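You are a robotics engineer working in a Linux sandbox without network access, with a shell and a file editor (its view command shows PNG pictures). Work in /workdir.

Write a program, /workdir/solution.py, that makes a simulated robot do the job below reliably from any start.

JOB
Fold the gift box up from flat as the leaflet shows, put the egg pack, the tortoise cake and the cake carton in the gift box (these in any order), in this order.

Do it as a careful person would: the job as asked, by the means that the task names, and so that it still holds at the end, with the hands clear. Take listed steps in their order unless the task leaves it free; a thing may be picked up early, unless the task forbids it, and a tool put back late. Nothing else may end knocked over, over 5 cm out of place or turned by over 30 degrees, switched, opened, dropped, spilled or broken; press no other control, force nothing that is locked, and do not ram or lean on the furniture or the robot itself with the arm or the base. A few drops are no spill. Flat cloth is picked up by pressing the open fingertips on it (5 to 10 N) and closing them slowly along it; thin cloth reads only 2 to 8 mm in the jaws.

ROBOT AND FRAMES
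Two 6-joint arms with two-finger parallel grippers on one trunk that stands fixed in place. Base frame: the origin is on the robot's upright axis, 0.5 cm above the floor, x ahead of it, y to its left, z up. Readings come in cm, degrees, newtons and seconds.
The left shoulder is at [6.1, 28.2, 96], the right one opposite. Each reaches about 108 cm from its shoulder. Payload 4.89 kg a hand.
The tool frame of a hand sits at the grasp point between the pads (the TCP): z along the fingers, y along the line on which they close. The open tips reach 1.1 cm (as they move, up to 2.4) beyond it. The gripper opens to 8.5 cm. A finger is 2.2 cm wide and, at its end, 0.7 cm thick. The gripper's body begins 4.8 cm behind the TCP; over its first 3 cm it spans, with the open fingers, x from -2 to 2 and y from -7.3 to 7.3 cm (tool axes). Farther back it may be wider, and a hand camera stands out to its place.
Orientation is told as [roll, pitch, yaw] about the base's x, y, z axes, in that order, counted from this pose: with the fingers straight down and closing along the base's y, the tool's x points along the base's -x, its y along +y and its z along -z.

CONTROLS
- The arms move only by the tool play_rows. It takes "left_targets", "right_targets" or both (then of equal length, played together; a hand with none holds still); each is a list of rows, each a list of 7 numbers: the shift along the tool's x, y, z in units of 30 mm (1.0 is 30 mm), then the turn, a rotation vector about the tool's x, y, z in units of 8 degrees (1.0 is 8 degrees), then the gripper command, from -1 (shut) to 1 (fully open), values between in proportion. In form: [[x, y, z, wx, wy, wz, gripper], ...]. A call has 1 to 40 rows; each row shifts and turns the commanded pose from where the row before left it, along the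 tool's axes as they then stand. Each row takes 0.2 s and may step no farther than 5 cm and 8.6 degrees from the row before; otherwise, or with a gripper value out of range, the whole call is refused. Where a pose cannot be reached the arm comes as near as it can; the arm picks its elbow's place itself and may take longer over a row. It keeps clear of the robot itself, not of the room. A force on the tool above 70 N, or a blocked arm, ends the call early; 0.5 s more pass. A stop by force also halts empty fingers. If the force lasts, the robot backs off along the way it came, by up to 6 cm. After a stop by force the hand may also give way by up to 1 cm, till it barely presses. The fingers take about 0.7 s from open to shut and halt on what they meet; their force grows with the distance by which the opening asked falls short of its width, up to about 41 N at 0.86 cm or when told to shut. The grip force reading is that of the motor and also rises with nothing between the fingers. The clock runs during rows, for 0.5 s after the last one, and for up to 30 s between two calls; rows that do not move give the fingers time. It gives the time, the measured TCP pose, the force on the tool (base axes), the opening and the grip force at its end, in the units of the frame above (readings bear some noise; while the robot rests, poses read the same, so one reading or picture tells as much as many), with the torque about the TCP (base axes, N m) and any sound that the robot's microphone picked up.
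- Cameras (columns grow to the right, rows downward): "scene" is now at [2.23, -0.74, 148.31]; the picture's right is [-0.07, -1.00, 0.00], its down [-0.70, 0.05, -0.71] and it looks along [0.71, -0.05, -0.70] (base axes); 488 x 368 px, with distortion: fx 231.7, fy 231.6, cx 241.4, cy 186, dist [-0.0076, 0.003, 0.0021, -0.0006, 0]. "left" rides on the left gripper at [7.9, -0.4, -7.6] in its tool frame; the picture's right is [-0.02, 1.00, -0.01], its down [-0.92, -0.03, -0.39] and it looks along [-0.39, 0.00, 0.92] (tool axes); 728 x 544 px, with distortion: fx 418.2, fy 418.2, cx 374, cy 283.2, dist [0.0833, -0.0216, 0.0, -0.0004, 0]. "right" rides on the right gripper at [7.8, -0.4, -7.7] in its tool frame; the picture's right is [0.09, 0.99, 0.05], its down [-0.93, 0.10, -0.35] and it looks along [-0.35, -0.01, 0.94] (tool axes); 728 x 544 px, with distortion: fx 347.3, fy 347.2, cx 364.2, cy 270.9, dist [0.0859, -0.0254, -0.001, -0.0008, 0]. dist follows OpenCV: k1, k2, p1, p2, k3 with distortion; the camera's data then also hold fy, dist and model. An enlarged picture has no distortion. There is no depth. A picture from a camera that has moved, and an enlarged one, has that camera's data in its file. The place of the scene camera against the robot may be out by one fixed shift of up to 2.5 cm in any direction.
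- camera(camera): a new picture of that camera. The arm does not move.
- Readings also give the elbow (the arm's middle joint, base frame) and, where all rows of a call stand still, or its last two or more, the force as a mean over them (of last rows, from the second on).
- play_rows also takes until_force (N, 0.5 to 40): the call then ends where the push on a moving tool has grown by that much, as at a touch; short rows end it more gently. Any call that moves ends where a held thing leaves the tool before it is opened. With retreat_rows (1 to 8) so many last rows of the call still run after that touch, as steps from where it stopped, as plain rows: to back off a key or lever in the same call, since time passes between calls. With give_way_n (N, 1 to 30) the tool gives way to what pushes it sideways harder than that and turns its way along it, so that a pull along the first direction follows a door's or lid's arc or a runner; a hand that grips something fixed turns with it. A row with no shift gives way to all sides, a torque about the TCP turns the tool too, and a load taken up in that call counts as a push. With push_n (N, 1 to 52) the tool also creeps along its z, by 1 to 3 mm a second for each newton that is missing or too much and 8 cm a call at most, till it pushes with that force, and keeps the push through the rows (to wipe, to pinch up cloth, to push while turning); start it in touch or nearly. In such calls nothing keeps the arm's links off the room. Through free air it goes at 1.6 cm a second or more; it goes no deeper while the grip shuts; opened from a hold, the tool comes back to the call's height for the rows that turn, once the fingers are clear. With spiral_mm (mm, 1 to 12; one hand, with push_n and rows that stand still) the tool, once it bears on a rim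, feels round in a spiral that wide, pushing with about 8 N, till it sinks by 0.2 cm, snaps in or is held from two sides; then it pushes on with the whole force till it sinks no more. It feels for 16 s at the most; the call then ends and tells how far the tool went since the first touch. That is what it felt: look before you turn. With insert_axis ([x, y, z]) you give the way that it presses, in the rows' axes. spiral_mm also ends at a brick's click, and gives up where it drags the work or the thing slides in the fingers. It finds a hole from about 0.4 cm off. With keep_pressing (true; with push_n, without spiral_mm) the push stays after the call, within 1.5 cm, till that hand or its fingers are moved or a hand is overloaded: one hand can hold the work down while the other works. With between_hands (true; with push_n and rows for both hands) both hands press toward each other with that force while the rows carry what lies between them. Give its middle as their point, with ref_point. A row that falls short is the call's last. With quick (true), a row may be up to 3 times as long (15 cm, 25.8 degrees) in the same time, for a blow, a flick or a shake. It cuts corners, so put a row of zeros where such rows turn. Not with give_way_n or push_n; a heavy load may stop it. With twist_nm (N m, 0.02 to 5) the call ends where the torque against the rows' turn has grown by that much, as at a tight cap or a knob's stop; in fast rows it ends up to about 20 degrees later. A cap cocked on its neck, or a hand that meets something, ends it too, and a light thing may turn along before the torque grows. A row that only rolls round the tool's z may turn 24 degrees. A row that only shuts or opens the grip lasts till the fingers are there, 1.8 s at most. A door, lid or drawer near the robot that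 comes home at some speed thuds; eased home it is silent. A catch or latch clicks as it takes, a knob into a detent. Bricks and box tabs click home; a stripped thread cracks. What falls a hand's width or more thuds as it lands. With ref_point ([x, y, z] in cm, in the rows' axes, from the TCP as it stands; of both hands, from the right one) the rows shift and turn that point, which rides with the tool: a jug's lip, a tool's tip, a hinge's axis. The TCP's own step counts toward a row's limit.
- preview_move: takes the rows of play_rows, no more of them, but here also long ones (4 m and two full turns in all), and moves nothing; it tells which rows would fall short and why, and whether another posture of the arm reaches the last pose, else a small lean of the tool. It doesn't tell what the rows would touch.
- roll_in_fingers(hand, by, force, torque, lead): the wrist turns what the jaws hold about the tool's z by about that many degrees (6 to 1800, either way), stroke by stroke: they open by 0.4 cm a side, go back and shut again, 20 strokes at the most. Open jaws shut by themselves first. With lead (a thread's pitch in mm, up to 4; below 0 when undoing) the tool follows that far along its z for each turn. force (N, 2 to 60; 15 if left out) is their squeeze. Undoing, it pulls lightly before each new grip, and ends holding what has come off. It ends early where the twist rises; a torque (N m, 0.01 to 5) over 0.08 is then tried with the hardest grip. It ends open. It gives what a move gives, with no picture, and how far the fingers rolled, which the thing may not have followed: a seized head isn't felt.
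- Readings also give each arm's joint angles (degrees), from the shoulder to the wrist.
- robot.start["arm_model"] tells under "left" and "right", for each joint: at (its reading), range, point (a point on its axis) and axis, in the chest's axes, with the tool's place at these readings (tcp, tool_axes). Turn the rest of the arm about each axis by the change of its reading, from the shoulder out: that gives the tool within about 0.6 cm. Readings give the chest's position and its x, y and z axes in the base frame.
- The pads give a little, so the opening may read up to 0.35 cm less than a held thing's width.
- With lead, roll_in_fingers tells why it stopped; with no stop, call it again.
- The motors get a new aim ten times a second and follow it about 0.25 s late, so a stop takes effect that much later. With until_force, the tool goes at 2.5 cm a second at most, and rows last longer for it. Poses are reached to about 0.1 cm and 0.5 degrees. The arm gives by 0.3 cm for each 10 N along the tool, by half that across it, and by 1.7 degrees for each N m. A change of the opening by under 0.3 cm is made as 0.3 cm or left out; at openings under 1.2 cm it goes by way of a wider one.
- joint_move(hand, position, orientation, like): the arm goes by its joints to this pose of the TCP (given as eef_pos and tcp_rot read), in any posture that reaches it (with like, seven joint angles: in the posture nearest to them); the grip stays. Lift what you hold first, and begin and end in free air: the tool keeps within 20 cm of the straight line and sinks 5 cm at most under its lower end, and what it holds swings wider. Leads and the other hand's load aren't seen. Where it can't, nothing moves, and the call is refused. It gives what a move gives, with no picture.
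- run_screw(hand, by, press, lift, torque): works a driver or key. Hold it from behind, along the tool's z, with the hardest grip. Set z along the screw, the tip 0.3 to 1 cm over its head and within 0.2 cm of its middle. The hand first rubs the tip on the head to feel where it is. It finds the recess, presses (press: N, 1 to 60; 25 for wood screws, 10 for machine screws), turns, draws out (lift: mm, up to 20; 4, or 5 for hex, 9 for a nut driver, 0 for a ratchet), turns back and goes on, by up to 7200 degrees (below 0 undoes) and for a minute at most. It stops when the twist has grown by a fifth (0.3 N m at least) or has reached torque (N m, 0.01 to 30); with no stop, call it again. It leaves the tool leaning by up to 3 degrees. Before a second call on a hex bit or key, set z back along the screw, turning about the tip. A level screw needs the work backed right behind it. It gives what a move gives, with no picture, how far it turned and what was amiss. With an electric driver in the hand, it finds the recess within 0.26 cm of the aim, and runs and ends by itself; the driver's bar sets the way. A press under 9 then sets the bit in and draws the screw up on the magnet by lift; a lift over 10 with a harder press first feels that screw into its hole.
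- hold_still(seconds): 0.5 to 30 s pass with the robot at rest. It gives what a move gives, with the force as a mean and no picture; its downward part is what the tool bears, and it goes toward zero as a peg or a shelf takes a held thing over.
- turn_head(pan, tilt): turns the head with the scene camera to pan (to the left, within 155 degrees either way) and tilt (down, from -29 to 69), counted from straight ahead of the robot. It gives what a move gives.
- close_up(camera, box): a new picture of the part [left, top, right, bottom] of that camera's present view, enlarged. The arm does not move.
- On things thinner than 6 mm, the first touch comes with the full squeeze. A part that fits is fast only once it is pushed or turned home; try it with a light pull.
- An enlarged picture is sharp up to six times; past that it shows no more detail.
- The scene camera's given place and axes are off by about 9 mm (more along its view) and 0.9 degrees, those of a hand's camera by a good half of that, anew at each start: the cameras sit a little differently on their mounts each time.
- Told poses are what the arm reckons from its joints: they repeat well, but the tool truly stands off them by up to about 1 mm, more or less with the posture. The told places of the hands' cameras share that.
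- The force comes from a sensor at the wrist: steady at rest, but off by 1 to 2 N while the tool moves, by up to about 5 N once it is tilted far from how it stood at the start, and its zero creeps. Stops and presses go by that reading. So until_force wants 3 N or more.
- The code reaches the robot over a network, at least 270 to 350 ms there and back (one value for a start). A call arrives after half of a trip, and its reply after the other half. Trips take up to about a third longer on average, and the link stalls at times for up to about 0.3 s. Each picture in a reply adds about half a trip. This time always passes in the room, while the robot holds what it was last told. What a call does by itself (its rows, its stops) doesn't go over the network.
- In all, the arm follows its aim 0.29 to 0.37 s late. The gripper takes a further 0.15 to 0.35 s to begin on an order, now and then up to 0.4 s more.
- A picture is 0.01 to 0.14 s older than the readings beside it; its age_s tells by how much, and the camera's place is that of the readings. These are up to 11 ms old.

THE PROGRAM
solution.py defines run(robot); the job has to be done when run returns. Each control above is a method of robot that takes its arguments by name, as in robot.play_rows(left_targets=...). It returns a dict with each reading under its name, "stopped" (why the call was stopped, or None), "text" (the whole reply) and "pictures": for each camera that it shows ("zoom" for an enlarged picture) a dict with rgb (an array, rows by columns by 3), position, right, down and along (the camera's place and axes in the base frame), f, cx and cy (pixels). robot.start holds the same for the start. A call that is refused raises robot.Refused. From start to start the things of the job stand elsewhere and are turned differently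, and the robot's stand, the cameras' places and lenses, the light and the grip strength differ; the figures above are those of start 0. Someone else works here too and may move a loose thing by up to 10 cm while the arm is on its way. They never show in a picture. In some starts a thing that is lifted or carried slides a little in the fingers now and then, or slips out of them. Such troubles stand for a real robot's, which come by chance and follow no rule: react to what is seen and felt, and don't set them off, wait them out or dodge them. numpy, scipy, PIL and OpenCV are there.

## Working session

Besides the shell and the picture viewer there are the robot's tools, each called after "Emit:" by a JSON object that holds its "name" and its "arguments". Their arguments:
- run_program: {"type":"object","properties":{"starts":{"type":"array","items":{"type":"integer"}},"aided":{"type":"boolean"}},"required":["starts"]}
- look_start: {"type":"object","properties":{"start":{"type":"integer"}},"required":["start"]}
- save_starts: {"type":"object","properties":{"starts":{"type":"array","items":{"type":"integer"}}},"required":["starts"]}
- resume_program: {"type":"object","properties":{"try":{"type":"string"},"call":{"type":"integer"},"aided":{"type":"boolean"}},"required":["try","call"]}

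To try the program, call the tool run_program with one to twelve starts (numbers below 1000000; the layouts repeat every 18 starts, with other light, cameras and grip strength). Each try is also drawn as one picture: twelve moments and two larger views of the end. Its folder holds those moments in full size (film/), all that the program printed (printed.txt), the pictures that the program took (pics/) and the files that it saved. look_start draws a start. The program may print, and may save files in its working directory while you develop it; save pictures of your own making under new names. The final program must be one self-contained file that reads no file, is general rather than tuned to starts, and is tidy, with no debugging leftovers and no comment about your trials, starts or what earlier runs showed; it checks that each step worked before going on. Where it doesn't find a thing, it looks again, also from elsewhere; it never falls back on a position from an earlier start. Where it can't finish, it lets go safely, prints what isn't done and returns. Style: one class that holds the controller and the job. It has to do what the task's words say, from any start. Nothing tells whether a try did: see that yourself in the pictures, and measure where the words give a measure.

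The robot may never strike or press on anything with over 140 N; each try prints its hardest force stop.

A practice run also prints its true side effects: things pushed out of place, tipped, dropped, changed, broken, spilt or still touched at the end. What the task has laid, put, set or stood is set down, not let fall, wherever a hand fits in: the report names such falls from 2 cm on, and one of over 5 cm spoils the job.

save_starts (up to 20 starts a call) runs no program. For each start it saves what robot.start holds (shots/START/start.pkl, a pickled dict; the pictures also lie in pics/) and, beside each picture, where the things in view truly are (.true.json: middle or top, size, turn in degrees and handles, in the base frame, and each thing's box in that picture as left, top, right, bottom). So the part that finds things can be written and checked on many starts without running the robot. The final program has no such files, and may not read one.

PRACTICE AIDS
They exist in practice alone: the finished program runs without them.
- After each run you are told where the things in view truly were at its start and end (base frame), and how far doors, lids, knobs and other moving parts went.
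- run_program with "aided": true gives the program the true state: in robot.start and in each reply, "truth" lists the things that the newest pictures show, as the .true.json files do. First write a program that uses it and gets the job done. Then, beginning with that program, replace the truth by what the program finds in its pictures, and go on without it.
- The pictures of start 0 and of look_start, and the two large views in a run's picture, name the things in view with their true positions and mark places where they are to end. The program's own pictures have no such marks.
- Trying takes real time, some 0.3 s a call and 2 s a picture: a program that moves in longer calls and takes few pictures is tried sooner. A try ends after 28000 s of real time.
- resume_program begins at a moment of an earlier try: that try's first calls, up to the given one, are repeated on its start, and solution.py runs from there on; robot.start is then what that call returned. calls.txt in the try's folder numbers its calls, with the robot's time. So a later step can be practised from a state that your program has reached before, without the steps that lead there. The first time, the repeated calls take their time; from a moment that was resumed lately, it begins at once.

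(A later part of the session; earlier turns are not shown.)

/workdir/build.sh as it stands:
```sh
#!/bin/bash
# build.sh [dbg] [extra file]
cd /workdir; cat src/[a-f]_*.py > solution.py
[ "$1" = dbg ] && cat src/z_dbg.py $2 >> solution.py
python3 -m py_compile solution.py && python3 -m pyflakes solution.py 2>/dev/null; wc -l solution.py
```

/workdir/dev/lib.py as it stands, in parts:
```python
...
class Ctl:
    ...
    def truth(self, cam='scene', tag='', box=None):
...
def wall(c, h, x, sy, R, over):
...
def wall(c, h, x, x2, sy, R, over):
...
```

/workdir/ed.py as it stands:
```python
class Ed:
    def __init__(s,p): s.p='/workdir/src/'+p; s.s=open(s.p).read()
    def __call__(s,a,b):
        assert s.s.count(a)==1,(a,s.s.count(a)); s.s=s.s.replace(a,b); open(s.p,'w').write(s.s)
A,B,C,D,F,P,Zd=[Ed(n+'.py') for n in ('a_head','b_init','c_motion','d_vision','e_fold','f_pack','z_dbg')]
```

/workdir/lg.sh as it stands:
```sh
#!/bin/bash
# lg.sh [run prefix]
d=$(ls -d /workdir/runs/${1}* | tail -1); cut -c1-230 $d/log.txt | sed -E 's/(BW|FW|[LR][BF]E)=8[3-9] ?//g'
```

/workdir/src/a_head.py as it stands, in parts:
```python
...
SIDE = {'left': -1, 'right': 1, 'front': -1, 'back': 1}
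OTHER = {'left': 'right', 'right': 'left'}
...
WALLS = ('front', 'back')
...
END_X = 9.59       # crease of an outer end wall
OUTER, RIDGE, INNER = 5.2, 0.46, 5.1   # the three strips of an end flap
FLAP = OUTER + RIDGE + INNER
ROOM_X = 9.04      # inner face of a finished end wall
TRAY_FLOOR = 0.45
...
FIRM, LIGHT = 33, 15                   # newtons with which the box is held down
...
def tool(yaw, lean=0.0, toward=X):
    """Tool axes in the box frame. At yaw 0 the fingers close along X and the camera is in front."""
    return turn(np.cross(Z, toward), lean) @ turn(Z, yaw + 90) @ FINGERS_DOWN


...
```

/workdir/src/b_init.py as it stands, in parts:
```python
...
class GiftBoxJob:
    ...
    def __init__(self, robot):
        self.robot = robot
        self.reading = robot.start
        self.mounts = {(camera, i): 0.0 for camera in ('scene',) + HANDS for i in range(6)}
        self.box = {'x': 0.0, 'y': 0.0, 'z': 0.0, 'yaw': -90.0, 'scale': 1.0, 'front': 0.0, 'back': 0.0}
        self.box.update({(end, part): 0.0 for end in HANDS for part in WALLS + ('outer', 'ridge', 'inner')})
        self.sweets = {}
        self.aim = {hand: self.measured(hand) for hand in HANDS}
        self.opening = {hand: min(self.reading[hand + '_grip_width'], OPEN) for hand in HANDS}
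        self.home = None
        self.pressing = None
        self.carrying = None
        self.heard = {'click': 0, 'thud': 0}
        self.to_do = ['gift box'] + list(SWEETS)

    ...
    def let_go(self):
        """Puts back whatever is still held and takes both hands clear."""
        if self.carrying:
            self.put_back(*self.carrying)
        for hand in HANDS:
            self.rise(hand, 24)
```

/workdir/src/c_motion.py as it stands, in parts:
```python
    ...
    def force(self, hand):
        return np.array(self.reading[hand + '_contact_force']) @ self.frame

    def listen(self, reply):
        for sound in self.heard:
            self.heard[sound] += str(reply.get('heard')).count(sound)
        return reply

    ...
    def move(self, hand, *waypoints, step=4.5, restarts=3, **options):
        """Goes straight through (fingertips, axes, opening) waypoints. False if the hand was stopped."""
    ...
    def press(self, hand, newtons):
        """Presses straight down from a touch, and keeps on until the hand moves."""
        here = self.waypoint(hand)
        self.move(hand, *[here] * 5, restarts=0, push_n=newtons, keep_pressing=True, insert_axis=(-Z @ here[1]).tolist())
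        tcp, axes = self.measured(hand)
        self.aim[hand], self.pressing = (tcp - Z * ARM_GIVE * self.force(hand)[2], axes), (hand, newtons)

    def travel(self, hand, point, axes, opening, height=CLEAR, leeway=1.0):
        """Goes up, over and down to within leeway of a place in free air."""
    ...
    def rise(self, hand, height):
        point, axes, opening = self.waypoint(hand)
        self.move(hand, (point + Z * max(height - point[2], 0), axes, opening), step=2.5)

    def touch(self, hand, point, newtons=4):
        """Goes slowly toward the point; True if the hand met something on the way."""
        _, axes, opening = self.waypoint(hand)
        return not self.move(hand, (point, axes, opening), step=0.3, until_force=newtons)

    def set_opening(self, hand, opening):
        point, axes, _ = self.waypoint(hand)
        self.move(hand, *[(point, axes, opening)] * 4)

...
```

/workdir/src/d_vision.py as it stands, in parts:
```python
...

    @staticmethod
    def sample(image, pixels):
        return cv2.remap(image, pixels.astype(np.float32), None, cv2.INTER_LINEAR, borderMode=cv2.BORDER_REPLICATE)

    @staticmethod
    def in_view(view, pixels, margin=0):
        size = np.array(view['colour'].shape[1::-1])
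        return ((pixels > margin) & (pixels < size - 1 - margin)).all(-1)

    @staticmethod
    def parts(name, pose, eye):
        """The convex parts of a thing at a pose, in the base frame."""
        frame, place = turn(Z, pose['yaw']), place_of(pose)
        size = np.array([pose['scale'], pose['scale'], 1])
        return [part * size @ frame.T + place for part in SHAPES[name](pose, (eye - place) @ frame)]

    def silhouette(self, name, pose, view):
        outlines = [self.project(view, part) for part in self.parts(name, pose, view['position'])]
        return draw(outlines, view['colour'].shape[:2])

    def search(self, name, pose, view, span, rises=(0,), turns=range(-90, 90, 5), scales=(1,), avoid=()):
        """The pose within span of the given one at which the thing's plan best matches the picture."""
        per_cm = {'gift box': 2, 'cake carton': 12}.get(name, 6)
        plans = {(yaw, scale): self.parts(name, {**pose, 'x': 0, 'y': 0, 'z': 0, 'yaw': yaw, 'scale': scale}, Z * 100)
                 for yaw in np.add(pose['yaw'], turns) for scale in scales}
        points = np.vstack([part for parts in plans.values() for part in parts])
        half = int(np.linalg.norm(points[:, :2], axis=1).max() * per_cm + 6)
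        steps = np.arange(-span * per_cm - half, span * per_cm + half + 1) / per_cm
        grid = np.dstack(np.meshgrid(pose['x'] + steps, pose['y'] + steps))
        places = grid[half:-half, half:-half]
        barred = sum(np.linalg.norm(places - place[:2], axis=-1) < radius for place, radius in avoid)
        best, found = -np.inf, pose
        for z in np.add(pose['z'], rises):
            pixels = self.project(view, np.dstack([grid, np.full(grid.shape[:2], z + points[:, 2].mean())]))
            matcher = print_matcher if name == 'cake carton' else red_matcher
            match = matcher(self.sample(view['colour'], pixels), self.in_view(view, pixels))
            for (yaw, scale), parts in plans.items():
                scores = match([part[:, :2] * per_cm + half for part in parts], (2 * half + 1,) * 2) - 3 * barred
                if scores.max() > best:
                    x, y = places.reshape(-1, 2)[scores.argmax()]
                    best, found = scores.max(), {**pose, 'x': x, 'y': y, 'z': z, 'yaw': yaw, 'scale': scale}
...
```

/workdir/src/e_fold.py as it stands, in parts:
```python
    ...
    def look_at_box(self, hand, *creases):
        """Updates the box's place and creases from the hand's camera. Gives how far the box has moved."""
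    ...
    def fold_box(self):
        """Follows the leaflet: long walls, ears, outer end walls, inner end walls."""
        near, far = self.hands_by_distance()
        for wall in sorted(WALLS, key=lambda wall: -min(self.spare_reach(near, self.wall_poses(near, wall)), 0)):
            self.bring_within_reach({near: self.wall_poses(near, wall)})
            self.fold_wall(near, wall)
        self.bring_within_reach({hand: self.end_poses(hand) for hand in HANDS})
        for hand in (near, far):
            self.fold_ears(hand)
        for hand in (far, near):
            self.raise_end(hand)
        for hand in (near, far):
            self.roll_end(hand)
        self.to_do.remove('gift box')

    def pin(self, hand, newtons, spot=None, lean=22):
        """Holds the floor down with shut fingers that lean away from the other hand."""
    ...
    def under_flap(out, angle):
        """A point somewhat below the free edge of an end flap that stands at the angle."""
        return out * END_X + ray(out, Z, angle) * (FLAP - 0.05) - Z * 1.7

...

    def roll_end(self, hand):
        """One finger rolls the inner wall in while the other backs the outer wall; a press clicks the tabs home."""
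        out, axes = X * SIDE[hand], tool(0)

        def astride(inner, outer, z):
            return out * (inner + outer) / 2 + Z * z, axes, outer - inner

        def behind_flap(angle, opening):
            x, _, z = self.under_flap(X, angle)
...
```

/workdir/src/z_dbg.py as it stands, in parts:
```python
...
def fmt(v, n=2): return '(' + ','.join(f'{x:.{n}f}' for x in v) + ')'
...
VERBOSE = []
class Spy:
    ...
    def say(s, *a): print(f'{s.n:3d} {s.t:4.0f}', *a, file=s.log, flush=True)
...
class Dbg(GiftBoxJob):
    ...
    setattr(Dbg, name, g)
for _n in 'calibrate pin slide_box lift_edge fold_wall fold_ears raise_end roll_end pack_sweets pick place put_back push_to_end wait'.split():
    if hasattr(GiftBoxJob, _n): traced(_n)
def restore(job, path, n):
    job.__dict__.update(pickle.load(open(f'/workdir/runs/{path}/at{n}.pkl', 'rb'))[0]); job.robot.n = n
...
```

```bash
cd /workdir && cat > dev/r20.py <<'E'
def run(robot):
    VERBOSE.extend(['roll', 'set_opening', 'touch', 'press'])
    self = Dbg(Spy(robot)); restore(self, '034_start4', 142)
    def roll(hand, mode):
        out, axes = X * SIDE[hand], tool(0)
        def astride(inner, outer, z, lean=0):
            return out * (inner + outer) / 2 + Z * z, tool(0, lean, out), outer - inner
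        def behind_flap(angle, opening):
            x, _, z = self.under_flap(X, angle)
            return astride(x + 1.3, x + 1.3 + opening, z)
        def note(): 
            t = self.robot.truth['gift box']; self.robot.say('          holder', fmt(self.force(OTHER[hand]), 0), t['centre'], t['tilt'])
        top = END_X - RIDGE / 2
        self.pin(OTHER[hand], LIGHT)
        self.travel(hand, *behind_flap(28, 0))
        self.move(hand, *[behind_flap(a, min((a - 28) / 6, 5.5)) for a in range(34, 95, 6)],
                  astride(8, 13.5, 8), astride(6.5, 12, 6.8), astride(6, 11.5, 5.6), step=1.2)
        self.move(hand, astride(6, 11.3, 4.5), astride(6, 9.8, 4.2), astride(6.4, 9.8, 3.2),
                           astride(7.4, 9.8, 2.0), astride(7.9, 9.75, 1.95), step=0.4, until_force=15)
        if mode == 'free': self.rise(OTHER[hand], 1.5)
        for w in (1.55, 1.22, 0.9, 0):
            self.move(hand, *[astride(9.7 - w if w else top, 9.7 if w else top, 2.1)] * 4, step=0.3); note()
        for dz in (0.2, 0.4, 0.6):
            self.move(hand, astride(top, top, 2.1 - dz)); note()
        self.move(hand, astride(top, top, 2.1))
        self.set_opening(hand, 3); note()
        self.travel(hand, out * top + Z * (OUTER + 1), tool(90 * SIDE[hand]), 0, height=7.5)
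        if self.touch(hand, out * top + Z * OUTER):
            self.press(hand, LIGHT)
    roll('right', 'held'); roll('left', 'free'); self.let_go()
E
./build.sh dbg dev/r20.py
```

```text
1050 solution.py
```

Emit:
{"name": "resume_program", "arguments": {"try": "034_start4", "call": 141, "aided": true}}

```text
start 4: the program ran to its end; ended at 427 s after 44 calls; force stops 0; side effects: none; picture: runs/036_start4/film.png
truly, at the start (base frame, cm): gift box middle [47.8, -19.3, 73.7], turned -81.0 degrees; egg pack middle [52.0, 17.8, 76.8], turned -76.0 degrees; gift box inside top [48.2, -19.3, 73.8], turned -81.0 degrees; tortoise cake middle [42.7, 15.3, 75.4], turned -17.0 degrees; cake carton middle [36.0, 10.9, 75.9], turned -75.0 degrees; teal toddler t-shirt middle [85.9, 39.2, 76.9], its own corners (two of the hem, then the upper outer ends) [[79.9, 37.7, 73.8], [85.3, 38.6, 73.8], [91.0, 29.7, 73.7], [79.5, 45.3, 73.7]], the middle of its top edge [95.1, 39.4, 74.0], 20% lying open; gift box right outer wall middle [49.8, -31.4, 73.7], turned to 0.0 degrees (shut 90.0, open 0.0); gift box back wall middle [56.7, -17.9, 73.7], turned to 0.0 degrees (shut 90.0, open 0.0); gift box right back ear middle [58.5, -29.9, 73.7], turned to 0.0 degrees (shut 90.0, open 0.0); gift box right wall top middle [50.3, -34.2, 73.7], turned to 0.0 degrees (shut 90.0, open 0.0); gift box front wall middle [39.0, -20.8, 73.7], turned to 0.0 degrees (shut 90.0, open 0.0); gift box right inner wall middle [50.7, -36.9, 73.7], turned to 0.0 degrees (shut 90.0, open 0.0); gift box right front ear middle [41.1, -32.7, 73.7], turned to 0.0 degrees (shut 90.0, open 0.0); gift box left outer wall middle [45.8, -7.3, 73.7], turned to 0.0 degrees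 (shut 90.0, open 0.0); gift box leaflet middle [78.7, -13.9, 86.9], turned -80.0 degrees; gift box left back ear middle [54.5, -5.9, 73.7], turned to 0.0 degrees (shut 90.0, open 0.0)
truly, at the end (base frame, cm): gift box middle [49.8, -20.2, 73.7], turned -81.0 degrees; egg pack middle [52.0, 17.8, 76.8], turned -76.0 degrees; gift box inside top [50.2, -20.1, 73.8], turned -81.0 degrees; tortoise cake middle [42.7, 15.3, 75.4], turned -17.0 degrees; cake carton middle [36.0, 10.9, 75.9], turned -75.0 degrees; gift box left wall top middle [48.2, -10.9, 78.9], turned to 89.2 degrees (shut 90.0, open 0.0); gift box right wall top middle [51.3, -29.4, 78.9], turned to 89.2 degrees (shut 90.0, open 0.0); gift box left inner wall middle [48.3, -11.2, 76.4], turned to 90.0 degrees (shut 90.0, open 0.0); gift box left outer wall middle [48.2, -10.7, 76.3], turned to 89.5 degrees (shut 90.0, open 0.0); gift box right inner wall middle [51.3, -29.1, 76.4], turned to 90.0 degrees (shut 90.0, open 0.0); gift box left front ear middle [44.7, -11.5, 76.2], turned to 89.6 degrees (shut 90.0, open 0.0); gift box left back ear middle [51.8, -10.3, 76.2], turned to 89.6 degrees (shut 90.0, open 0.0); gift box right outer wall middle [51.3, -29.6, 76.3], turned to 89.5 degrees (shut 90.0, open 0.0); gift box right front ear middle [47.8, -30.0, 76.2], turned to 89.6 degrees (shut 90.0, open 0.0); gift box right back ear middle [54.8, -28.8, 76.2], turned to 89.6 degrees (shut 90.0, open 0.0); gift box front wall middle [43.5, -21.2, 76.3], turned to 89.2 degrees (shut 90.0, open 0.0)
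truly, parts that move: gift box right outer wall turns from 90 (shut) to 0 (open) degrees: 0 at the start, 0 to 90.9 on the way, 89.5 at the end; gift box back wall turns from 90 (shut) to 0 (open) degrees: 0 at the start, 0 to 89.2 on the way, 89.2 at the end; gift box right back ear turns from 90 (shut) to 0 (open) degrees: 0 at the start, 0 to 95.9 on the way, 89.6 at the end; gift box right wall top turns from 90 (shut) to 0 (open) degrees: 0 at the start, 0 to 103.1 on the way, 89.2 at the end; gift box front wall turns from 90 (shut) to 0 (open) degrees: 0 at the start, 0 to 89.2 on the way, 89.2 at the end; gift box right inner wall turns from 90 (shut) to 0 (open) degrees: 0 at the start, 0 to 108 on the way, 90 at the end; gift box right front ear turns from 90 (shut) to 0 (open) degrees: 0 at the start, 0 to 95.2 on the way, 89.6 at the end; gift box left outer wall turns from 90 (shut) to 0 (open) degrees: 0 at the start, 0 to 90.5 on the way, 89.5 at the end
```

```bash
cd /workdir && ./lg.sh 036 | sed -E 's/[LR][BF]E=9[01] //g; s/LIW=1 LOW=40 LWT=8 //; s/RIW=90 ROW=(89|90) RWT=89$/Rok/; s/  +/ /g' | cut -c1-110
```

```text
143 332 mv (-5.5,0.1,0.5) w 0.0 25.4 F (-2,0,16) RIW=6 RWT=3
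143 332 pin@142 left -> None | RIW=6 RWT=3
146 342 mv (8.7,0.0,5.6) w 5.51 0.0 F (1,0,2) RBE=96 RFE=95 RIW=17 ROW=91 RWT=71
147 346 !! STOP stopped in row 13 (right hand): the held thing left the tool; the commanded pose is now the me
148 347 mv (8.8,-0.0,2.0) w 1.87 0.0 F (-1,0,1) RIW=56 ROW=90 RWT=103
149 348 mv (8.9,-0.0,2.0) w 1.67 3.7 F (-1,-2,1) RIW=59 ROW=90 RWT=102
149 348 holder (-1,0,16) [49.6, -20.1, 73.7] 0
150 350 mv (9.0,-0.0,2.1) w 1.56 12.2 F (-3,0,0) RIW=64 ROW=89 RWT=99
150 350 holder (-1,0,15) [49.6, -20.2, 73.7] 0
151 352 mv (9.1,-0.0,2.1) w 1.36 16.3 F (-4,1,0) RIW=79 ROW=89 RWT=88
151 352 holder (-0,0,16) [49.7, -20.2, 73.7] 0
152 354 mv (9.5,-0.0,2.2) w 0.65 23.8 F (2,-2,4) RIW=108 ROW=90 RWT=72
152 354 holder (-1,1,15) [49.6, -20.2, 73.7] 0
153 355 mv (9.5,-0.0,2.2) w 0.65 23.6 F (2,-2,7) RIW=108 ROW=90 RWT=72
153 355 holder (-1,0,15) [49.6, -20.2, 73.7] 0
154 357 mv (9.5,-0.0,2.2) w 0.65 23.8 F (2,-5,15) RIW=108 ROW=90 RWT=73
154 357 holder (-0,1,15) [49.7, -20.2, 73.7] 0
155 358 mv (9.5,-0.0,2.2) w 0.65 23.4 F (2,-6,19) RIW=107 ROW=90 RWT=73
155 358 !! off right roll aim (9.4,0.0,1.5) by (0.1,-0.0,0.7) F (2,-6,19)
155 358 holder (-0,1,15) [49.7, -20.2, 73.7] 0
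156 359 mv (9.5,-0.0,2.2) w 0.65 23.7 F (2,-2,4) RIW=106 ROW=90 RWT=74
157 361 mv (9.3,0.0,2.1) w 3.03 0.1 F (0,-0,0) RIW=100 ROW=90 RWT=80
157 361 grip (0.65, 23.7) ask 3.00 3.03 0.1 tips (9.32,0.01,2.06)
157 361 holder (-1,0,16) [49.7, -20.2, 73.7] 0
159 367 !! heard click, click
159 367 mv (9.3,0.0,5.4) w 0.0 25.1 F (0,0,1) Rok
160 369 mv (9.3,0.0,5.4) w 0.0 24.6 F (0,-3,13) Rok
165 380 mv (4.4,-0.0,0.6) w 0.0 24.8 F (0,1,1) Rok
166 382 mv (4.4,-0.0,0.6) w 0.0 25.2 F (-1,-2,15) Rok
168 384 fit gift box left err=(-0.03,0.05,0.02) yaw+0.4 q=0.87 front=86.80 back=87.13 outer=41.12 inner=9.40
168 384 pin@160 right -> None | Rok
170 393 mv (-8.8,-0.0,5.8) w 5.51 0.0 F (-1,0,1) LIW=12 LOW=90 LWT=74 Rok
171 397 mv (-8.9,-0.1,2.1) w 1.67 2.1 F (4,1,1) LIW=59 LOW=90 LWT=102 Rok
173 400 mv (-9.0,0.0,2.1) w 1.6 2.1 F (0,-0,0) LIW=61 LOW=90 LWT=101 Rok
173 400 holder (-0,0,1) [49.8, -20.1, 73.8] 0
174 402 mv (-9.2,-0.1,2.1) w 1.53 9.2 F (0,-0,0) LIW=66 LOW=89 LWT=98 Rok
174 402 holder (-0,0,1) [49.7, -20.0, 73.8] 0
175 404 mv (-9.4,-0.0,2.2) w 1.39 18.8 F (0,0,2) LIW=74 LOW=89 LWT=92 Rok
175 404 holder (0,1,2) [49.7, -19.9, 73.8] 1
176 407 mv (-9.5,0.0,2.2) w 0.65 34.6 F (0,0,0) LIW=107 LOW=90 LWT=73 Rok
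176 407 holder (-0,0,1) [49.8, -20.1, 73.7] 0
177 408 mv (-9.4,0.0,2.2) w 0.65 34.8 F (-0,0,5) LIW=107 LOW=90 LWT=73 Rok
177 408 holder (0,0,1) [49.8, -20.1, 73.7] 0
178 409 mv (-9.4,0.0,2.2) w 0.65 34.9 F (-1,-2,9) LIW=107 LOW=90 LWT=73 Rok
178 409 holder (0,0,1) [49.8, -20.1, 73.7] 0
179 410 mv (-9.4,0.0,2.2) w 0.65 35.0 F (-2,1,14) LIW=107 LOW=90 LWT=73 Rok
179 410 !! off left roll aim (-9.4,0.0,1.5) by (-0.1,0.0,0.7) F (-2,1,14)
179 410 holder (-0,1,1) [49.8, -20.1, 73.7] 0
180 411 mv (-9.4,-0.1,2.2) w 0.65 35.2 F (1,1,1) LIW=107 LOW=90 LWT=74 Rok
181 413 mv (-9.4,-0.1,2.2) w 3.03 0.0 F (1,0,1) LIW=100 LOW=90 LWT=79 Rok
181 413 grip (0.65, 35.2) ask 3.00 3.03 0.0 tips (-9.42,-0.08,2.15)
181 413 holder (0,0,1) [49.8, -20.1, 73.7] 0
183 419 !! heard click, click
183 419 mv (-9.4,-0.1,5.4) w 0.0 24.7 F (0,1,1) LIW=90 LOW=90 LWT=89 Rok
184 421 mv (-9.3,-0.1,5.4) w 0.0 24.9 F (-1,-2,15) LIW=90 LOW=90 LWT=89 Rok
```

```bash
cd /workdir && for s in 0 1 2 3 4 7 9 14; do grep -E 'click|roll_end@|ask 3.00 .*tips \(-?9' runs/034_start$s/log.txt | sed -E 's/\|.*//; s/  +/ /g; s/ask 3.00 [0-9. ]*//; s/!! heard//; s/-> None//' | awk '{$2=""; printf "%s; ", $0}'; echo; done; grep -h 'slide_box@' runs/034*/log.txt | cut -c1-60; grep -c 'lift_edge@' runs/034*/log.txt | tr '\n' ' '
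```

```text
161  grip (0.64, 41.6) tips (9.42,-0.08,2.11); 167  grip (0.64, 40.7) tips (9.33,-0.02,1.86); 172  grip (0.64, 40.4) tips (9.33,0.00,2.66); 177  grip (0.64, 41.1) tips (9.30,0.06,2.25); 179  click, click; 180  roll_end@155 right; 192  grip (0.64, 40.8) tips (-9.44,-0.10,2.01); 194  click, click; 195  roll_end@180 left; 
161  grip (0.64, 41.9) tips (9.11,-0.04,2.10); 168  grip (0.64, 41.3) tips (9.40,0.01,1.79); 170  click, click; 170  roll_end@153 right; 183  grip (0.64, 41.9) tips (-9.36,0.01,2.11); 185  click, click; 185  roll_end@170 left; 
155  grip (0.65, 38.0) tips (9.48,-0.05,2.05); 157  click, click; 158  roll_end@149 right; 170  grip (0.65, 37.8) tips (-9.52,0.02,1.94); 172  click, click; 173  roll_end@158 left; 
141  grip (0.64, 42.1) tips (9.39,0.07,2.12); 148  grip (0.64, 41.3) tips (9.42,-0.02,1.76); 150  click, click; 151  roll_end@135 right; 167  grip (0.64, 41.8) tips (-9.35,0.00,2.11); 169  click, click; 170  roll_end@151 left; 
148  grip (0.65, 35.0) tips (9.50,0.05,1.99); 155  grip (0.65, 34.9) tips (9.41,-0.02,1.75); 157  click, click; 158  roll_end@142 right; 173  grip (0.65, 35.1) tips (-9.36,0.05,2.18); 
141  grip (0.65, 28.8) tips (9.50,0.01,2.09); 143  click, click; 144  roll_end@135 right; 157  grip (0.65, 29.3) tips (-9.47,-0.12,2.01); 160  click, click; 160  roll_end@144 left; 
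145  grip (1.48, 23.4) tips (9.34,0.01,2.09); 147  grip (1.27, 25.6) tips (9.35,-0.02,1.70); 149  grip (0.65, 25.9) tips (9.41,-0.01,2.49); 151  click, click; 152  roll_end@138 right; 166  grip (0.65, 26.4) tips (-9.39,-0.00,2.04); 168  click, click; 169  roll_end@152 left; 
147  grip (0.65, 42.8) tips (9.26,0.05,2.08); 154  grip (0.65, 42.7) tips (9.35,0.04,1.70); 156  click, click; 157  roll_end@139 right; 173  grip (0.65, 42.7) tips (-9.37,0.01,2.03); 175  click, click; 176  roll_end@157 left; 
 55  123 slide_box@46 -> None | FW=87 LFE=-12 RFE=-12
207  517 slide_box@199 -> None | egg(-25.2,23.9,0.3)y2t0 tor
 53  123 slide_box@44 -> None | FW=88 LFE=-12 RFE=-12
197  494 slide_box@189 -> None | egg(-27.8,22.9,0.4)y24t0 to
 46  106 slide_box@37 -> None | FW=88 LFE=-13 RFE=-13
185  454 slide_box@177 -> None | egg(-29.3,21.1,0.4)y174t0 t
 42   92 slide_box@33 -> None | BW=90 LBE=-19 RBE=-19
runs/034_start0/log.txt:7 runs/034_start1/log.txt:7 runs/034_start14/log.txt:6 runs/034_start2/log.txt:6 runs/034_start3/log.txt:6 runs/034_start4/log.txt:6 runs/034_start7/log.txt:6 runs/034_start9/log.txt:7 
```

```bash
cd /workdir && python3 - <<'E'
s=open('dev/r20.py').read()
i=s.index("        if mode == 'free'"); k=s.index("        self.set_opening(hand, 3)")
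s=s[:i]+'''        for w, z in mode:
            self.move(hand, *[astride(9.72 - w if w else top, 9.72 if w else top, z)] * 3, step=0.1); self.robot.say('   holder', fmt(self.force(OTHER[hand]), 0))
'''+s[k:]
s=s.replace("roll('right', 'held'); roll('left', 'free')","roll('right', [(1.5, 1.95), (1.5, 2.3), (1.2, 2.3), (1.2, 2.65), (0.85, 2.65), (0.85, 3), (0, 3)]); roll('left', [(1.5, 2.3), (1.2, 2.7), (0, 3.1)])").replace("Z * OUTER):","Z * (OUTER - 0.5)):")
open('dev/r20.py','w').write(s)
E
./build.sh dbg dev/r20.py
```

```text
1046 solution.py
```

Emit:
{"name": "resume_program", "arguments": {"try": "034_start4", "call": 141, "aided": true}}

```text
start 4: the program ran to its end; ended at 422 s after 36 calls; force stops 0; side effects: none; picture: runs/037_start4/film.png
truly, at the start (base frame, cm): gift box middle [47.8, -19.3, 73.7], turned -81.0 degrees; egg pack middle [52.0, 17.8, 76.8], turned -76.0 degrees; gift box inside top [48.2, -19.3, 73.8], turned -81.0 degrees; tortoise cake middle [42.7, 15.3, 75.4], turned -17.0 degrees; cake carton middle [36.0, 10.9, 75.9], turned -75.0 degrees; teal toddler t-shirt middle [85.9, 39.2, 76.9], its own corners (two of the hem, then the upper outer ends) [[79.9, 37.7, 73.8], [85.3, 38.6, 73.8], [91.0, 29.7, 73.7], [79.5, 45.3, 73.7]], the middle of its top edge [95.1, 39.4, 74.0], 20% lying open; gift box right outer wall middle [49.8, -31.4, 73.7], turned to 0.0 degrees (shut 90.0, open 0.0); gift box back wall middle [56.7, -17.9, 73.7], turned to 0.0 degrees (shut 90.0, open 0.0); gift box right back ear middle [58.5, -29.9, 73.7], turned to 0.0 degrees (shut 90.0, open 0.0); gift box right wall top middle [50.3, -34.2, 73.7], turned to 0.0 degrees (shut 90.0, open 0.0); gift box front wall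 middle [39.0, -20.8, 73.7], turned to 0.0 degrees (shut 90.0, open 0.0); gift box right inner wall middle [50.7, -36.9, 73.7], turned to 0.0 degrees (shut 90.0, open 0.0); gift box right front ear middle [41.1, -32.7, 73.7], turned to 0.0 degrees (shut 90.0, open 0.0); gift box left outer wall middle [45.8, -7.3, 73.7], turned to 0.0 degrees (shut 90.0, open 0.0); gift box leaflet middle [78.7, -13.9, 86.9], turned -80.0 degrees; gift box left back ear middle [54.5, -5.9, 73.7], turned to 0.0 degrees (shut 90.0, open 0.0)
truly, at the end (base frame, cm): gift box middle [49.6, -20.1, 73.7], turned -81.0 degrees; egg pack middle [52.0, 17.8, 76.8], turned -76.0 degrees; gift box inside top [50.0, -20.0, 73.8], turned -81.0 degrees; tortoise cake middle [42.7, 15.3, 75.4], turned -17.0 degrees; cake carton middle [36.0, 10.9, 75.9], turned -75.0 degrees; gift box left wall top middle [48.1, -10.9, 79.0], turned to 73.3 degrees (shut 90.0, open 0.0); gift box right wall top middle [51.1, -29.4, 78.9], turned to 89.9 degrees (shut 90.0, open 0.0); gift box left inner wall middle [48.2, -11.2, 76.5], turned to 105.3 degrees (shut 90.0, open 0.0); gift box left outer wall middle [48.1, -10.6, 76.3], turned to 89.6 degrees (shut 90.0, open 0.0); gift box left back ear middle [51.7, -10.3, 76.3], turned to 89.6 degrees (shut 90.0, open 0.0); gift box left front ear middle [44.5, -11.5, 76.3], turned to 89.6 degrees (shut 90.0, open 0.0); gift box right inner wall middle [51.1, -29.1, 76.4], turned to 89.4 degrees (shut 90.0, open 0.0); gift box right outer wall middle [51.2, -29.6, 76.3], turned to 89.5 degrees (shut 90.0, open 0.0); gift box right front ear middle [47.5, -29.9, 76.3], turned to 89.5 degrees (shut 90.0, open 0.0); gift box right back ear middle [54.8, -28.8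, 76.3], turned to 89.5 degrees (shut 90.0, open 0.0); gift box front wall middle [43.2, -21.2, 76.3], turned to 87.2 degrees (shut 90.0, open 0.0)
truly, parts that move: gift box right outer wall turns from 90 (shut) to 0 (open) degrees: 0 at the start, 0 to 91 on the way, 89.5 at the end; gift box back wall turns from 90 (shut) to 0 (open) degrees: 0 at the start, 0 to 87.3 on the way, 87.3 at the end; gift box right back ear turns from 90 (shut) to 0 (open) degrees: 0 at the start, 0 to 96.5 on the way, 89.5 at the end; gift box right wall top turns from 90 (shut) to 0 (open) degrees: 0 at the start, 0 to 100.7 on the way, 89.9 at the end; gift box front wall turns from 90 (shut) to 0 (open) degrees: 0 at the start, 0 to 87.2 on the way, 87.2 at the end; gift box right inner wall turns from 90 (shut) to 0 (open) degrees: 0 at the start, 0 to 107 on the way, 89.4 at the end; gift box right front ear turns from 90 (shut) to 0 (open) degrees: 0 at the start, 0 to 95.7 on the way, 89.5 at the end; gift box left outer wall turns from 90 (shut) to 0 (open) degrees: 0 at the start, 0 to 90.5 on the way, 89.6 at the end
```

```bash
cd /workdir && ./lg.sh 037 | sed -E 's/[LR][BF]E=9[01] //g; s/LIW=1 LOW=40 LWT=8 //; s/RIW=90 ROW=(89|90) RWT=89$/Rok/; s/  +/ /g' | grep -v 'holder (.*,1[456])' | cut -c1-110 | awk '$1>146'
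```

```text
147 347 mv (9.0,0.1,1.8) w 1.6 3.1 F (-4,0,0) RIW=66 ROW=89 RWT=98
148 348 !! STOP stopped in row 5 (right hand): the held thing left the tool; the commanded pose is now the mea
149 350 mv (9.0,0.0,2.3) w 1.56 1.7 F (1,0,-1) RIW=64 ROW=90 RWT=98
150 352 mv (9.1,-0.0,2.3) w 1.5 10.9 F (-1,2,0) RIW=68 ROW=89 RWT=97
151 354 mv (9.1,-0.1,2.6) w 1.43 9.2 F (-0,0,-2) LIW=1 LOW=41 LWT=8 RIW=71 ROW=89 RWT=94
152 356 mv (9.3,-0.0,2.5) w 1.16 11.7 F (-2,0,-2) LIW=1 LOW=41 LWT=8 RIW=88 ROW=89 RWT=82
153 358 mv (9.3,-0.0,2.9) w 1.05 7.8 F (0,0,-3) LIW=1 LOW=41 LWT=8 RIW=94 ROW=89 RWT=78
154 360 mv (9.4,-0.0,2.9) w 0.65 34.4 F (2,1,-4) LIW=1 LOW=41 LWT=8 RIW=107 ROW=90 RWT=73
155 363 mv (9.4,0.1,3.0) w 3.03 0.1 F (0,-0,0) LIW=1 LOW=41 LWT=8 RIW=100 ROW=90 RWT=80
155 363 grip (0.65, 34.4) ask 3.00 3.03 0.1 tips (9.43,0.06,2.98)
157 368 !! heard click, click
157 368 mv (9.3,-0.0,5.4) w 0.0 28.2 F (0,-0,1) LIW=1 LOW=41 LWT=8 RIW=89 ROW=90 RWT=90
158 370 mv (9.4,-0.0,5.4) w 0.0 25.0 F (0,-4,16) LIW=1 LOW=41 LWT=8 RIW=89 ROW=90 RWT=90
163 382 mv (4.5,0.0,0.6) w 0.0 24.7 F (1,0,3) LIW=1 LOW=41 LWT=8 RIW=89 ROW=90 RWT=90
164 384 mv (4.4,0.0,0.6) w 0.0 24.8 F (-1,-2,14) LIW=1 LOW=41 LWT=8 RIW=89 ROW=90 RWT=90
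166 386 fit gift box left err=(-0.08,0.09,0.02) yaw+0.1 q=0.87 front=86.73 back=87.41 outer=41.82 inner=9.21
166 386 pin@158 right -> None | LIW=1 LOW=41 LWT=8 RIW=89 ROW=90 RWT=90
168 395 mv (-8.8,0.0,5.7) w 5.51 0.1 F (0,0,2) LIW=12 LOW=90 LWT=74 RIW=89 ROW=90 RWT=90
169 398 mv (-8.9,-0.0,2.0) w 1.84 1.3 F (3,-0,1) LIW=59 LOW=90 LWT=102 RIW=89 ROW=90 RWT=90
170 400 mv (-9.0,-0.0,2.4) w 1.6 1.5 F (4,-0,-0) LIW=62 LOW=89 LWT=100 RIW=89 ROW=90 RWT=90
171 403 mv (-9.1,-0.0,2.6) w 1.43 8.3 F (6,0,0) LIW=64 LOW=89 LWT=99 RIW=89 ROW=90 RWT=90
172 406 mv (-9.4,-0.0,3.0) w 0.65 34.5 F (5,0,-4) LIW=107 LOW=90 LWT=73 RIW=89 ROW=90 RWT=90
173 409 mv (-9.4,-0.0,3.2) w 3.03 0.0 F (1,1,0) LIW=106 LOW=90 LWT=73 RIW=89 ROW=90 RWT=90
173 409 grip (0.65, 34.5) ask 3.00 3.03 0.0 tips (-9.44,-0.02,3.15)
175 414 mv (-9.5,-0.0,5.5) w 0.0 24.4 F (0,1,1) LIW=105 LOW=90 LWT=73 RIW=89 ROW=90 RWT=90
176 416 mv (-9.4,-0.0,5.5) w 0.0 25.1 F (-2,-2,15) LIW=106 LOW=90 LWT=73 RIW=89 ROW=90 RWT=90
```

```bash
cd /workdir && cat > e3.py <<'E'
from ed import *
s=F.s; i=s.index('    def roll_end')
F(s[i:],'''    @staticmethod
    def astride(hand, *stations):
        """Waypoints for the jaws across an end wall, from (inner finger, outer finger, height) stations."""
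        return [(X * SIDE[hand] * (inner + outer) / 2 + Z * z, tool(0), outer - inner) for inner, outer, z in stations]

    def lock_end(self, hand):
        """Rolls the inner wall in over the ears and presses on the ridge until the tabs click."""
        ridge, clicks = X * SIDE[hand] * RIDGE_X + Z * OUTER, self.clicks
        doubled = {(hand, part): 90 for part in ('outer', 'ridge', 'inner', *WALLS)}
        sprung = [{(hand, 'outer'): outer, (hand, 'ridge'): 50, (hand, 'inner'): 45} for outer in range(66, 20, -3)]
        for _ in range(5):
            self.pin(OTHER[hand], LIGHT)
            if self.roll_in(hand) and self.squeeze_end(hand):
                self.travel(hand, ridge + Z, tool(90 * SIDE[hand]), 0, height=7.5)
                if self.touch(hand, ridge - Z * 0.4) and self.clicks == clicks:
                    self.press(hand, LIGHT)
            if self.clicks > clicks:
                self.box.update(doubled)
                return
            self.look_at_box(hand, [doubled, *sprung])
        raise RuntimeError(f'the tabs of the {hand} end do not lock')

    def roll_in(self, hand):
        """One finger bends the inner wall down into the box while the other backs the outer wall."""
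        down = [(6, 9.8, 4.2), (6.4, 9.8, 3.2), (7.4, 9.8, 2.0)]
        if self.box[hand, 'ridge'] == 90:
            over, down = [(6.8, 11, 6.5)], [(6.8, 11, 2.0)]
        elif self.box[hand, 'ridge']:
            over = [(15.5, 21, 5.8), (7.5, 13.3, 5.8)]
            down.insert(0, (7.3, 13, 4.3))
        else:
            arc = [(*self.under_flap(X, angle), min((angle - 28) / 6, 5.5)) for angle in range(28, 95, 6)]
            over = [(x + 1.3, x + 1.3 + opening, z) for x, _, z, opening in arc]
            over += [(8, 13.5, 8), (6.5, 12, 6.8), (6, 11.5, 5.6)]
            down.insert(0, (6, 11.3, 4.5))
        self.travel(hand, *self.astride(hand, over[0])[0])
        return (self.move(hand, *self.astride(hand, *over), step=1.2)
                and self.move(hand, *self.astride(hand, *down, (7.9, 9.75, 1.95)), step=0.4, until_force=15))

    def squeeze_end(self, hand):
        """Squeezes the two walls together. Rising helps the tabs over the floor; sinking puts them in their slots."""
        stages = [(8.2, 9.7, 2.2), (8.5, 9.7, 2.3), (8.5, 9.7, 2.65), (8.85, 9.7, 2.65), (8.85, 9.7, 3)]
        for _ in range(4):
            for stage in stages + [(RIDGE_X, RIDGE_X, 3)]:
                self.move(hand, *self.astride(hand, *[stage] * 3), step=0.12)
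            doubled = 0.3 < self.reading[hand + '_grip_width'] < 0.85
            if doubled:
                self.move(hand, *self.astride(hand, (RIDGE_X, RIDGE_X, 2.3)), step=0.2)
            self.move(hand, *self.astride(hand, (RIDGE_X - 0.95, RIDGE_X + 0.95, 1.9)))
            if doubled:
                return True
        return False
''')
F("self.roll_end(hand)","self.lock_end(hand)")
A("ROOM_X = 9.04 ","RIDGE_X = END_X - RIDGE / 2\nROOM_X = 9.04 ")
B("self.heard = {'click': 0, 'thud': 0}","self.clicks = 0")
C('''        for sound in self.heard:
            self.heard[sound] += str(reply.get('heard')).count(sound)
''','''        self.clicks += str(reply.get('heard')).count('click')
''')
Zd("roll_end pack","roll_in squeeze_end lock_end pack")
E
python3 e3.py
cat > dev/r20.py <<'E'
def run(robot):
    VERBOSE.extend(['roll_in', 'squeeze_end', 'touch', 'press'])
    j = Dbg(Spy(robot)); restore(j, '034_start14', 139)
    j.lock_end('right')
    j.pin('right', LIGHT); j.roll_in('left')
    for stage in [(8.2, 9.7, 2.2), (8.5, 9.7, 2.3), (8.5, 9.7, 2.65), (4, 12, 3), (4, 12, 9)]: j.move('left', *j.astride('left', *[stage] * 3))
    j.look_at_box('left', [{('left', part): 90 for part in ('outer', 'ridge', 'inner', *WALLS)}] + [{('left', 'outer'): outer, ('left', 'ridge'): 50, ('left', 'inner'): 45} for outer in range(66, 20, -3)])
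    j.lock_end('left'); j.let_go()
E
./build.sh dbg dev/r20.py; sed -n '138,140p' runs/034_start14/calls.txt
```

```text
1049 solution.py
138 311.4 s play_rows
139 311.6 s camera
140 313.9 s play_rows
```

Emit:
{"name": "resume_program", "arguments": {"try": "034_start14", "call": 138, "aided": true}}

```text
start 14: the program ran to its end; ended at 424 s after 49 calls; force stops 0; side effects: none; picture: runs/038_start14/film.png
truly, at the start (base frame, cm): gift box middle [45.5, -13.2, 73.2], turned -87.0 degrees; egg pack middle [51.8, 21.6, 76.2], turned 121.0 degrees; gift box inside top [45.9, -13.2, 73.3], turned -87.0 degrees; tortoise cake middle [42.9, 22.1, 74.9], turned -36.0 degrees; cake carton middle [34.1, 20.7, 75.3], turned 17.0 degrees; gift box back wall middle [54.4, -12.7, 73.2], turned to 0.0 degrees (shut 90.0, open 0.0); gift box right back ear middle [54.9, -24.9, 73.2], turned to 0.0 degrees (shut 90.0, open 0.0); gift box right outer wall middle [46.1, -25.4, 73.2], turned to 0.0 degrees (shut 90.0, open 0.0); gift box right wall top middle [46.3, -28.2, 73.2], turned to 0.0 degrees (shut 90.0, open 0.0); gift box right inner wall middle [46.4, -31.0, 73.2], turned to 0.0 degrees (shut 90.0, open 0.0); gift box left back ear middle [53.6, -0.6, 73.2], turned to 0.0 degrees (shut 90.0, open 0.0); gift box front wall middle [36.5, -13.7, 73.2], turned to 0.0 degrees (shut 90.0, open 0.0); gift box leaflet middle [79.0, -7.7, 86.4], turned -83.0 degrees; gift box right front ear middle [37.3, -25.8, 73.2], turned to 0.0 degrees (shut 90.0, open 0.0); gift box left outer wall middle [44.8, -1.0, 73.2], turned to 0.0 degrees (shut 90.0, open 0.0); gift box left wall top middle [44.7, 1.8, 73.2], turned to 0.0 degrees (shut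 90.0, open 0.0)
truly, at the end (base frame, cm): gift box middle [46.0, -14.3, 73.2], turned -87.0 degrees; egg pack middle [51.8, 21.6, 76.2], turned 121.0 degrees; gift box inside top [46.4, -14.3, 73.3], turned -87.0 degrees; tortoise cake middle [42.9, 22.1, 74.9], turned -36.0 degrees; cake carton middle [34.1, 20.7, 75.3], turned 17.0 degrees; gift box left wall top middle [45.4, -5.0, 78.4], turned to 88.8 degrees (shut 90.0, open 0.0); gift box right wall top middle [46.5, -23.7, 78.4], turned to 89.6 degrees (shut 90.0, open 0.0); gift box left inner wall middle [45.4, -5.3, 75.9], turned to 90.4 degrees (shut 90.0, open 0.0); gift box left outer wall middle [45.4, -4.8, 75.9], turned to 89.5 degrees (shut 90.0, open 0.0); gift box left back ear middle [49.0, -4.8, 75.7], turned to 89.6 degrees (shut 90.0, open 0.0); gift box left front ear middle [41.8, -5.2, 75.7], turned to 89.6 degrees (shut 90.0, open 0.0); gift box right inner wall middle [46.5, -23.4, 75.9], turned to 89.6 degrees (shut 90.0, open 0.0); gift box right front ear middle [43.0, -23.9, 75.7], turned to 89.6 degrees (shut 90.0, open 0.0); gift box right back ear middle [50.1, -23.5, 75.7], turned to 89.6 degrees (shut 90.0, open 0.0); gift box front wall middle [39.6, -14.7, 75.8], turned to 89.2 degrees (shut 90.0, open 0.0); gift box back wall middle [52.3, -14.0, 75.8], turned to 89.2 degrees (shut 90.0, open 0.0)
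truly, parts that move: gift box back wall turns from 90 (shut) to 0 (open) degrees: 0 at the start, 0 to 154.1 on the way, 89.2 at the end; gift box right back ear turns from 90 (shut) to 0 (open) degrees: 0 at the start, -46.6 to 145.2 on the way, 89.6 at the end; gift box right outer wall turns from 90 (shut) to 0 (open) degrees: 0 at the start, 0 to 90.8 on the way, 89.5 at the end; gift box right wall top turns from 90 (shut) to 0 (open) degrees: 0 at the start, 0 to 102.2 on the way, 89.6 at the end; gift box right inner wall turns from 90 (shut) to 0 (open) degrees: 0 at the start, 0 to 106.4 on the way, 89.6 at the end; gift box left back ear turns from 90 (shut) to 0 (open) degrees: 0 at the start, -46.6 to 144.7 on the way, 89.6 at the end; gift box front wall turns from 90 (shut) to 0 (open) degrees: 0 at the start, 0 to 152.3 on the way, 89.2 at the end; gift box right front ear turns from 90 (shut) to 0 (open) degrees: 0 at the start, -38.9 to 143.5 on the way, 89.6 at the end
```

```bash
cd /workdir && ./lg.sh 038 | sed -E 's/[LR][BF]E=9[01] //g; s/LIW=[56] LOW=(39|4[01]) LWT=[5-8] //; s/RIW=(89|9[01]) ROW=(89|90) RWT=(8[89]|90)$/Rok/; s/  +/ /g' | cut -c1-110
```

```text
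140 313 mv (-5.5,0.2,0.5) w 0.0 32.9 F (1,-1,15) RIW=7 RWT=4
140 313 pin@139 left -> None | RIW=7 RWT=4
142 322 mv (8.9,0.0,5.5) w 5.56 0.1 F (1,-1,1) RBE=95 RFE=94 RIW=20 ROW=91 RWT=70
143 325 mv (8.9,0.0,1.9) w 1.92 1.4 F (-3,0,1) RIW=59 ROW=90 RWT=102
143 325 roll_in@140 right -> True | RIW=59 ROW=90 RWT=102
144 328 mv (8.9,0.0,2.1) w 1.57 5.8 F (-5,-2,0) RIW=64 ROW=89 RWT=99
145 330 mv (9.1,0.0,2.1) w 1.35 10.3 F (-5,-1,-0) RIW=77 ROW=89 RWT=90
146 332 !! STOP stopped in row 5 (right hand): the held thing left the tool; the commanded pose is now the mea
147 334 mv (9.1,0.0,2.6) w 1.16 0.4 F (1,-1,-0) LIW=6 LOW=38 LWT=6 RIW=106 ROW=90 RWT=73
148 336 mv (9.3,0.0,2.7) w 0.92 0.2 F (0,-1,-1) LIW=6 LOW=38 LWT=6 RIW=106 ROW=90 RWT=73
149 338 mv (9.3,-0.0,3.0) w 0.92 0.0 F (0,-1,-1) LIW=6 LOW=38 LWT=6 RIW=106 ROW=90 RWT=73
150 340 mv (9.4,-0.0,3.0) w 0.65 42.8 F (0,0,0) LIW=6 LOW=38 LWT=6 RIW=106 ROW=90 RWT=74
151 341 mv (9.4,-0.0,3.0) w 0.65 41.9 F (1,-3,18) LIW=6 LOW=38 LWT=6 RIW=106 ROW=90 RWT=74
151 341 !! off right squeeze_end aim (9.4,-0.0,2.3) by (0.0,-0.0,0.7) F (1,-3,18)
152 343 mv (9.4,-0.0,1.9) w 1.92 0.1 F (0,-0,-0) LIW=6 LOW=38 LWT=6 RIW=101 ROW=90 RWT=78
152 343 squeeze_end@143 right -> True | LIW=6 LOW=38 LWT=6 RIW=101 ROW=90 RWT=78
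154 349 !! heard click, click
154 349 mv (9.3,0.0,5.4) w 0.0 33.0 F (-0,-0,0) LIW=6 LOW=38 LWT=6 Rok
154 349 lock_end@139 right -> None | LIW=6 LOW=38 LWT=6 Rok
159 360 mv (3.8,-0.0,0.6) w 0.0 32.4 F (0,-1,-0) LIW=6 LOW=38 LWT=5 Rok
160 362 mv (3.8,-0.0,0.5) w 0.0 32.8 F (-0,-3,14) LIW=6 LOW=38 LWT=5 Rok
162 364 fit gift box left err=(-0.01,0.14,0.05) yaw+0.5 q=0.85 front=86.39 back=87.65 outer=39.68 inner=8.68
162 364 pin@154 right -> None | LIW=6 LOW=38 LWT=5 Rok
164 373 mv (-8.8,-0.1,5.6) w 5.56 0.0 F (-0,1,2) LIW=17 LOW=90 LWT=72 Rok
165 376 mv (-8.9,-0.0,1.9) w 1.73 0.9 F (2,1,3) LIW=59 LOW=90 LWT=102 Rok
165 376 roll_in@162 left -> True | LIW=59 LOW=90 LWT=102 Rok
168 381 !! STOP stopped in row 1 (left hand): the held thing left the tool; the commanded pose is now the meas
173 389 fit gift box left err=(-0.00,0.09,0.05) yaw+0.7 q=0.79 front=86.93 back=87.73
173 389 pin@173 right -> None | LIW=106 LOW=90 LWT=73 Rok
175 395 mv (-8.9,0.0,6.4) w 4.24 0.0 F (0,0,0) LIW=106 LOW=90 LWT=73 Rok
176 399 mv (-8.9,0.0,1.9) w 1.84 0.0 F (0,1,0) LIW=106 LOW=90 LWT=73 Rok
176 399 roll_in@173 left -> True | LIW=106 LOW=90 LWT=73 Rok
177 401 mv (-9.0,-0.0,2.1) w 1.51 0.0 F (-0,0,0) LIW=105 LOW=90 LWT=73 Rok
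178 402 mv (-9.0,-0.0,2.3) w 1.24 0.1 F (0,1,0) LIW=105 LOW=90 LWT=73 Rok
179 404 mv (-9.1,0.0,2.6) w 1.24 0.1 F (1,0,0) LIW=105 LOW=90 LWT=73 Rok
180 406 mv (-9.3,-0.0,2.6) w 0.89 0.8 F (2,1,-1) LIW=101 LOW=89 LWT=74 Rok
181 408 mv (-9.3,0.0,3.0) w 0.89 1.1 F (1,1,0) LIW=100 LOW=89 LWT=74 Rok
182 410 mv (-9.3,0.0,3.0) w 0.65 33.4 F (1,0,0) LIW=106 LOW=90 LWT=74 Rok
183 411 mv (-9.3,0.0,3.0) w 0.65 33.5 F (-2,-2,18) LIW=106 LOW=90 LWT=74 Rok
183 411 !! off left squeeze_end aim (-9.4,-0.0,2.3) by (0.0,0.0,0.7) F (-2,-2,18)
184 413 mv (-9.3,0.0,1.9) w 1.92 0.0 F (1,0,0) LIW=101 LOW=90 LWT=78 Rok
184 413 squeeze_end@176 left -> True | LIW=101 LOW=90 LWT=78 Rok
186 419 !! heard click, click
186 419 mv (-9.4,-0.0,5.3) w 0.0 32.7 F (-0,0,1) LIW=90 LOW=90 LWT=89 Rok
186 419 lock_end@173 left -> None | LIW=90 LOW=90 LWT=89 Rok
```

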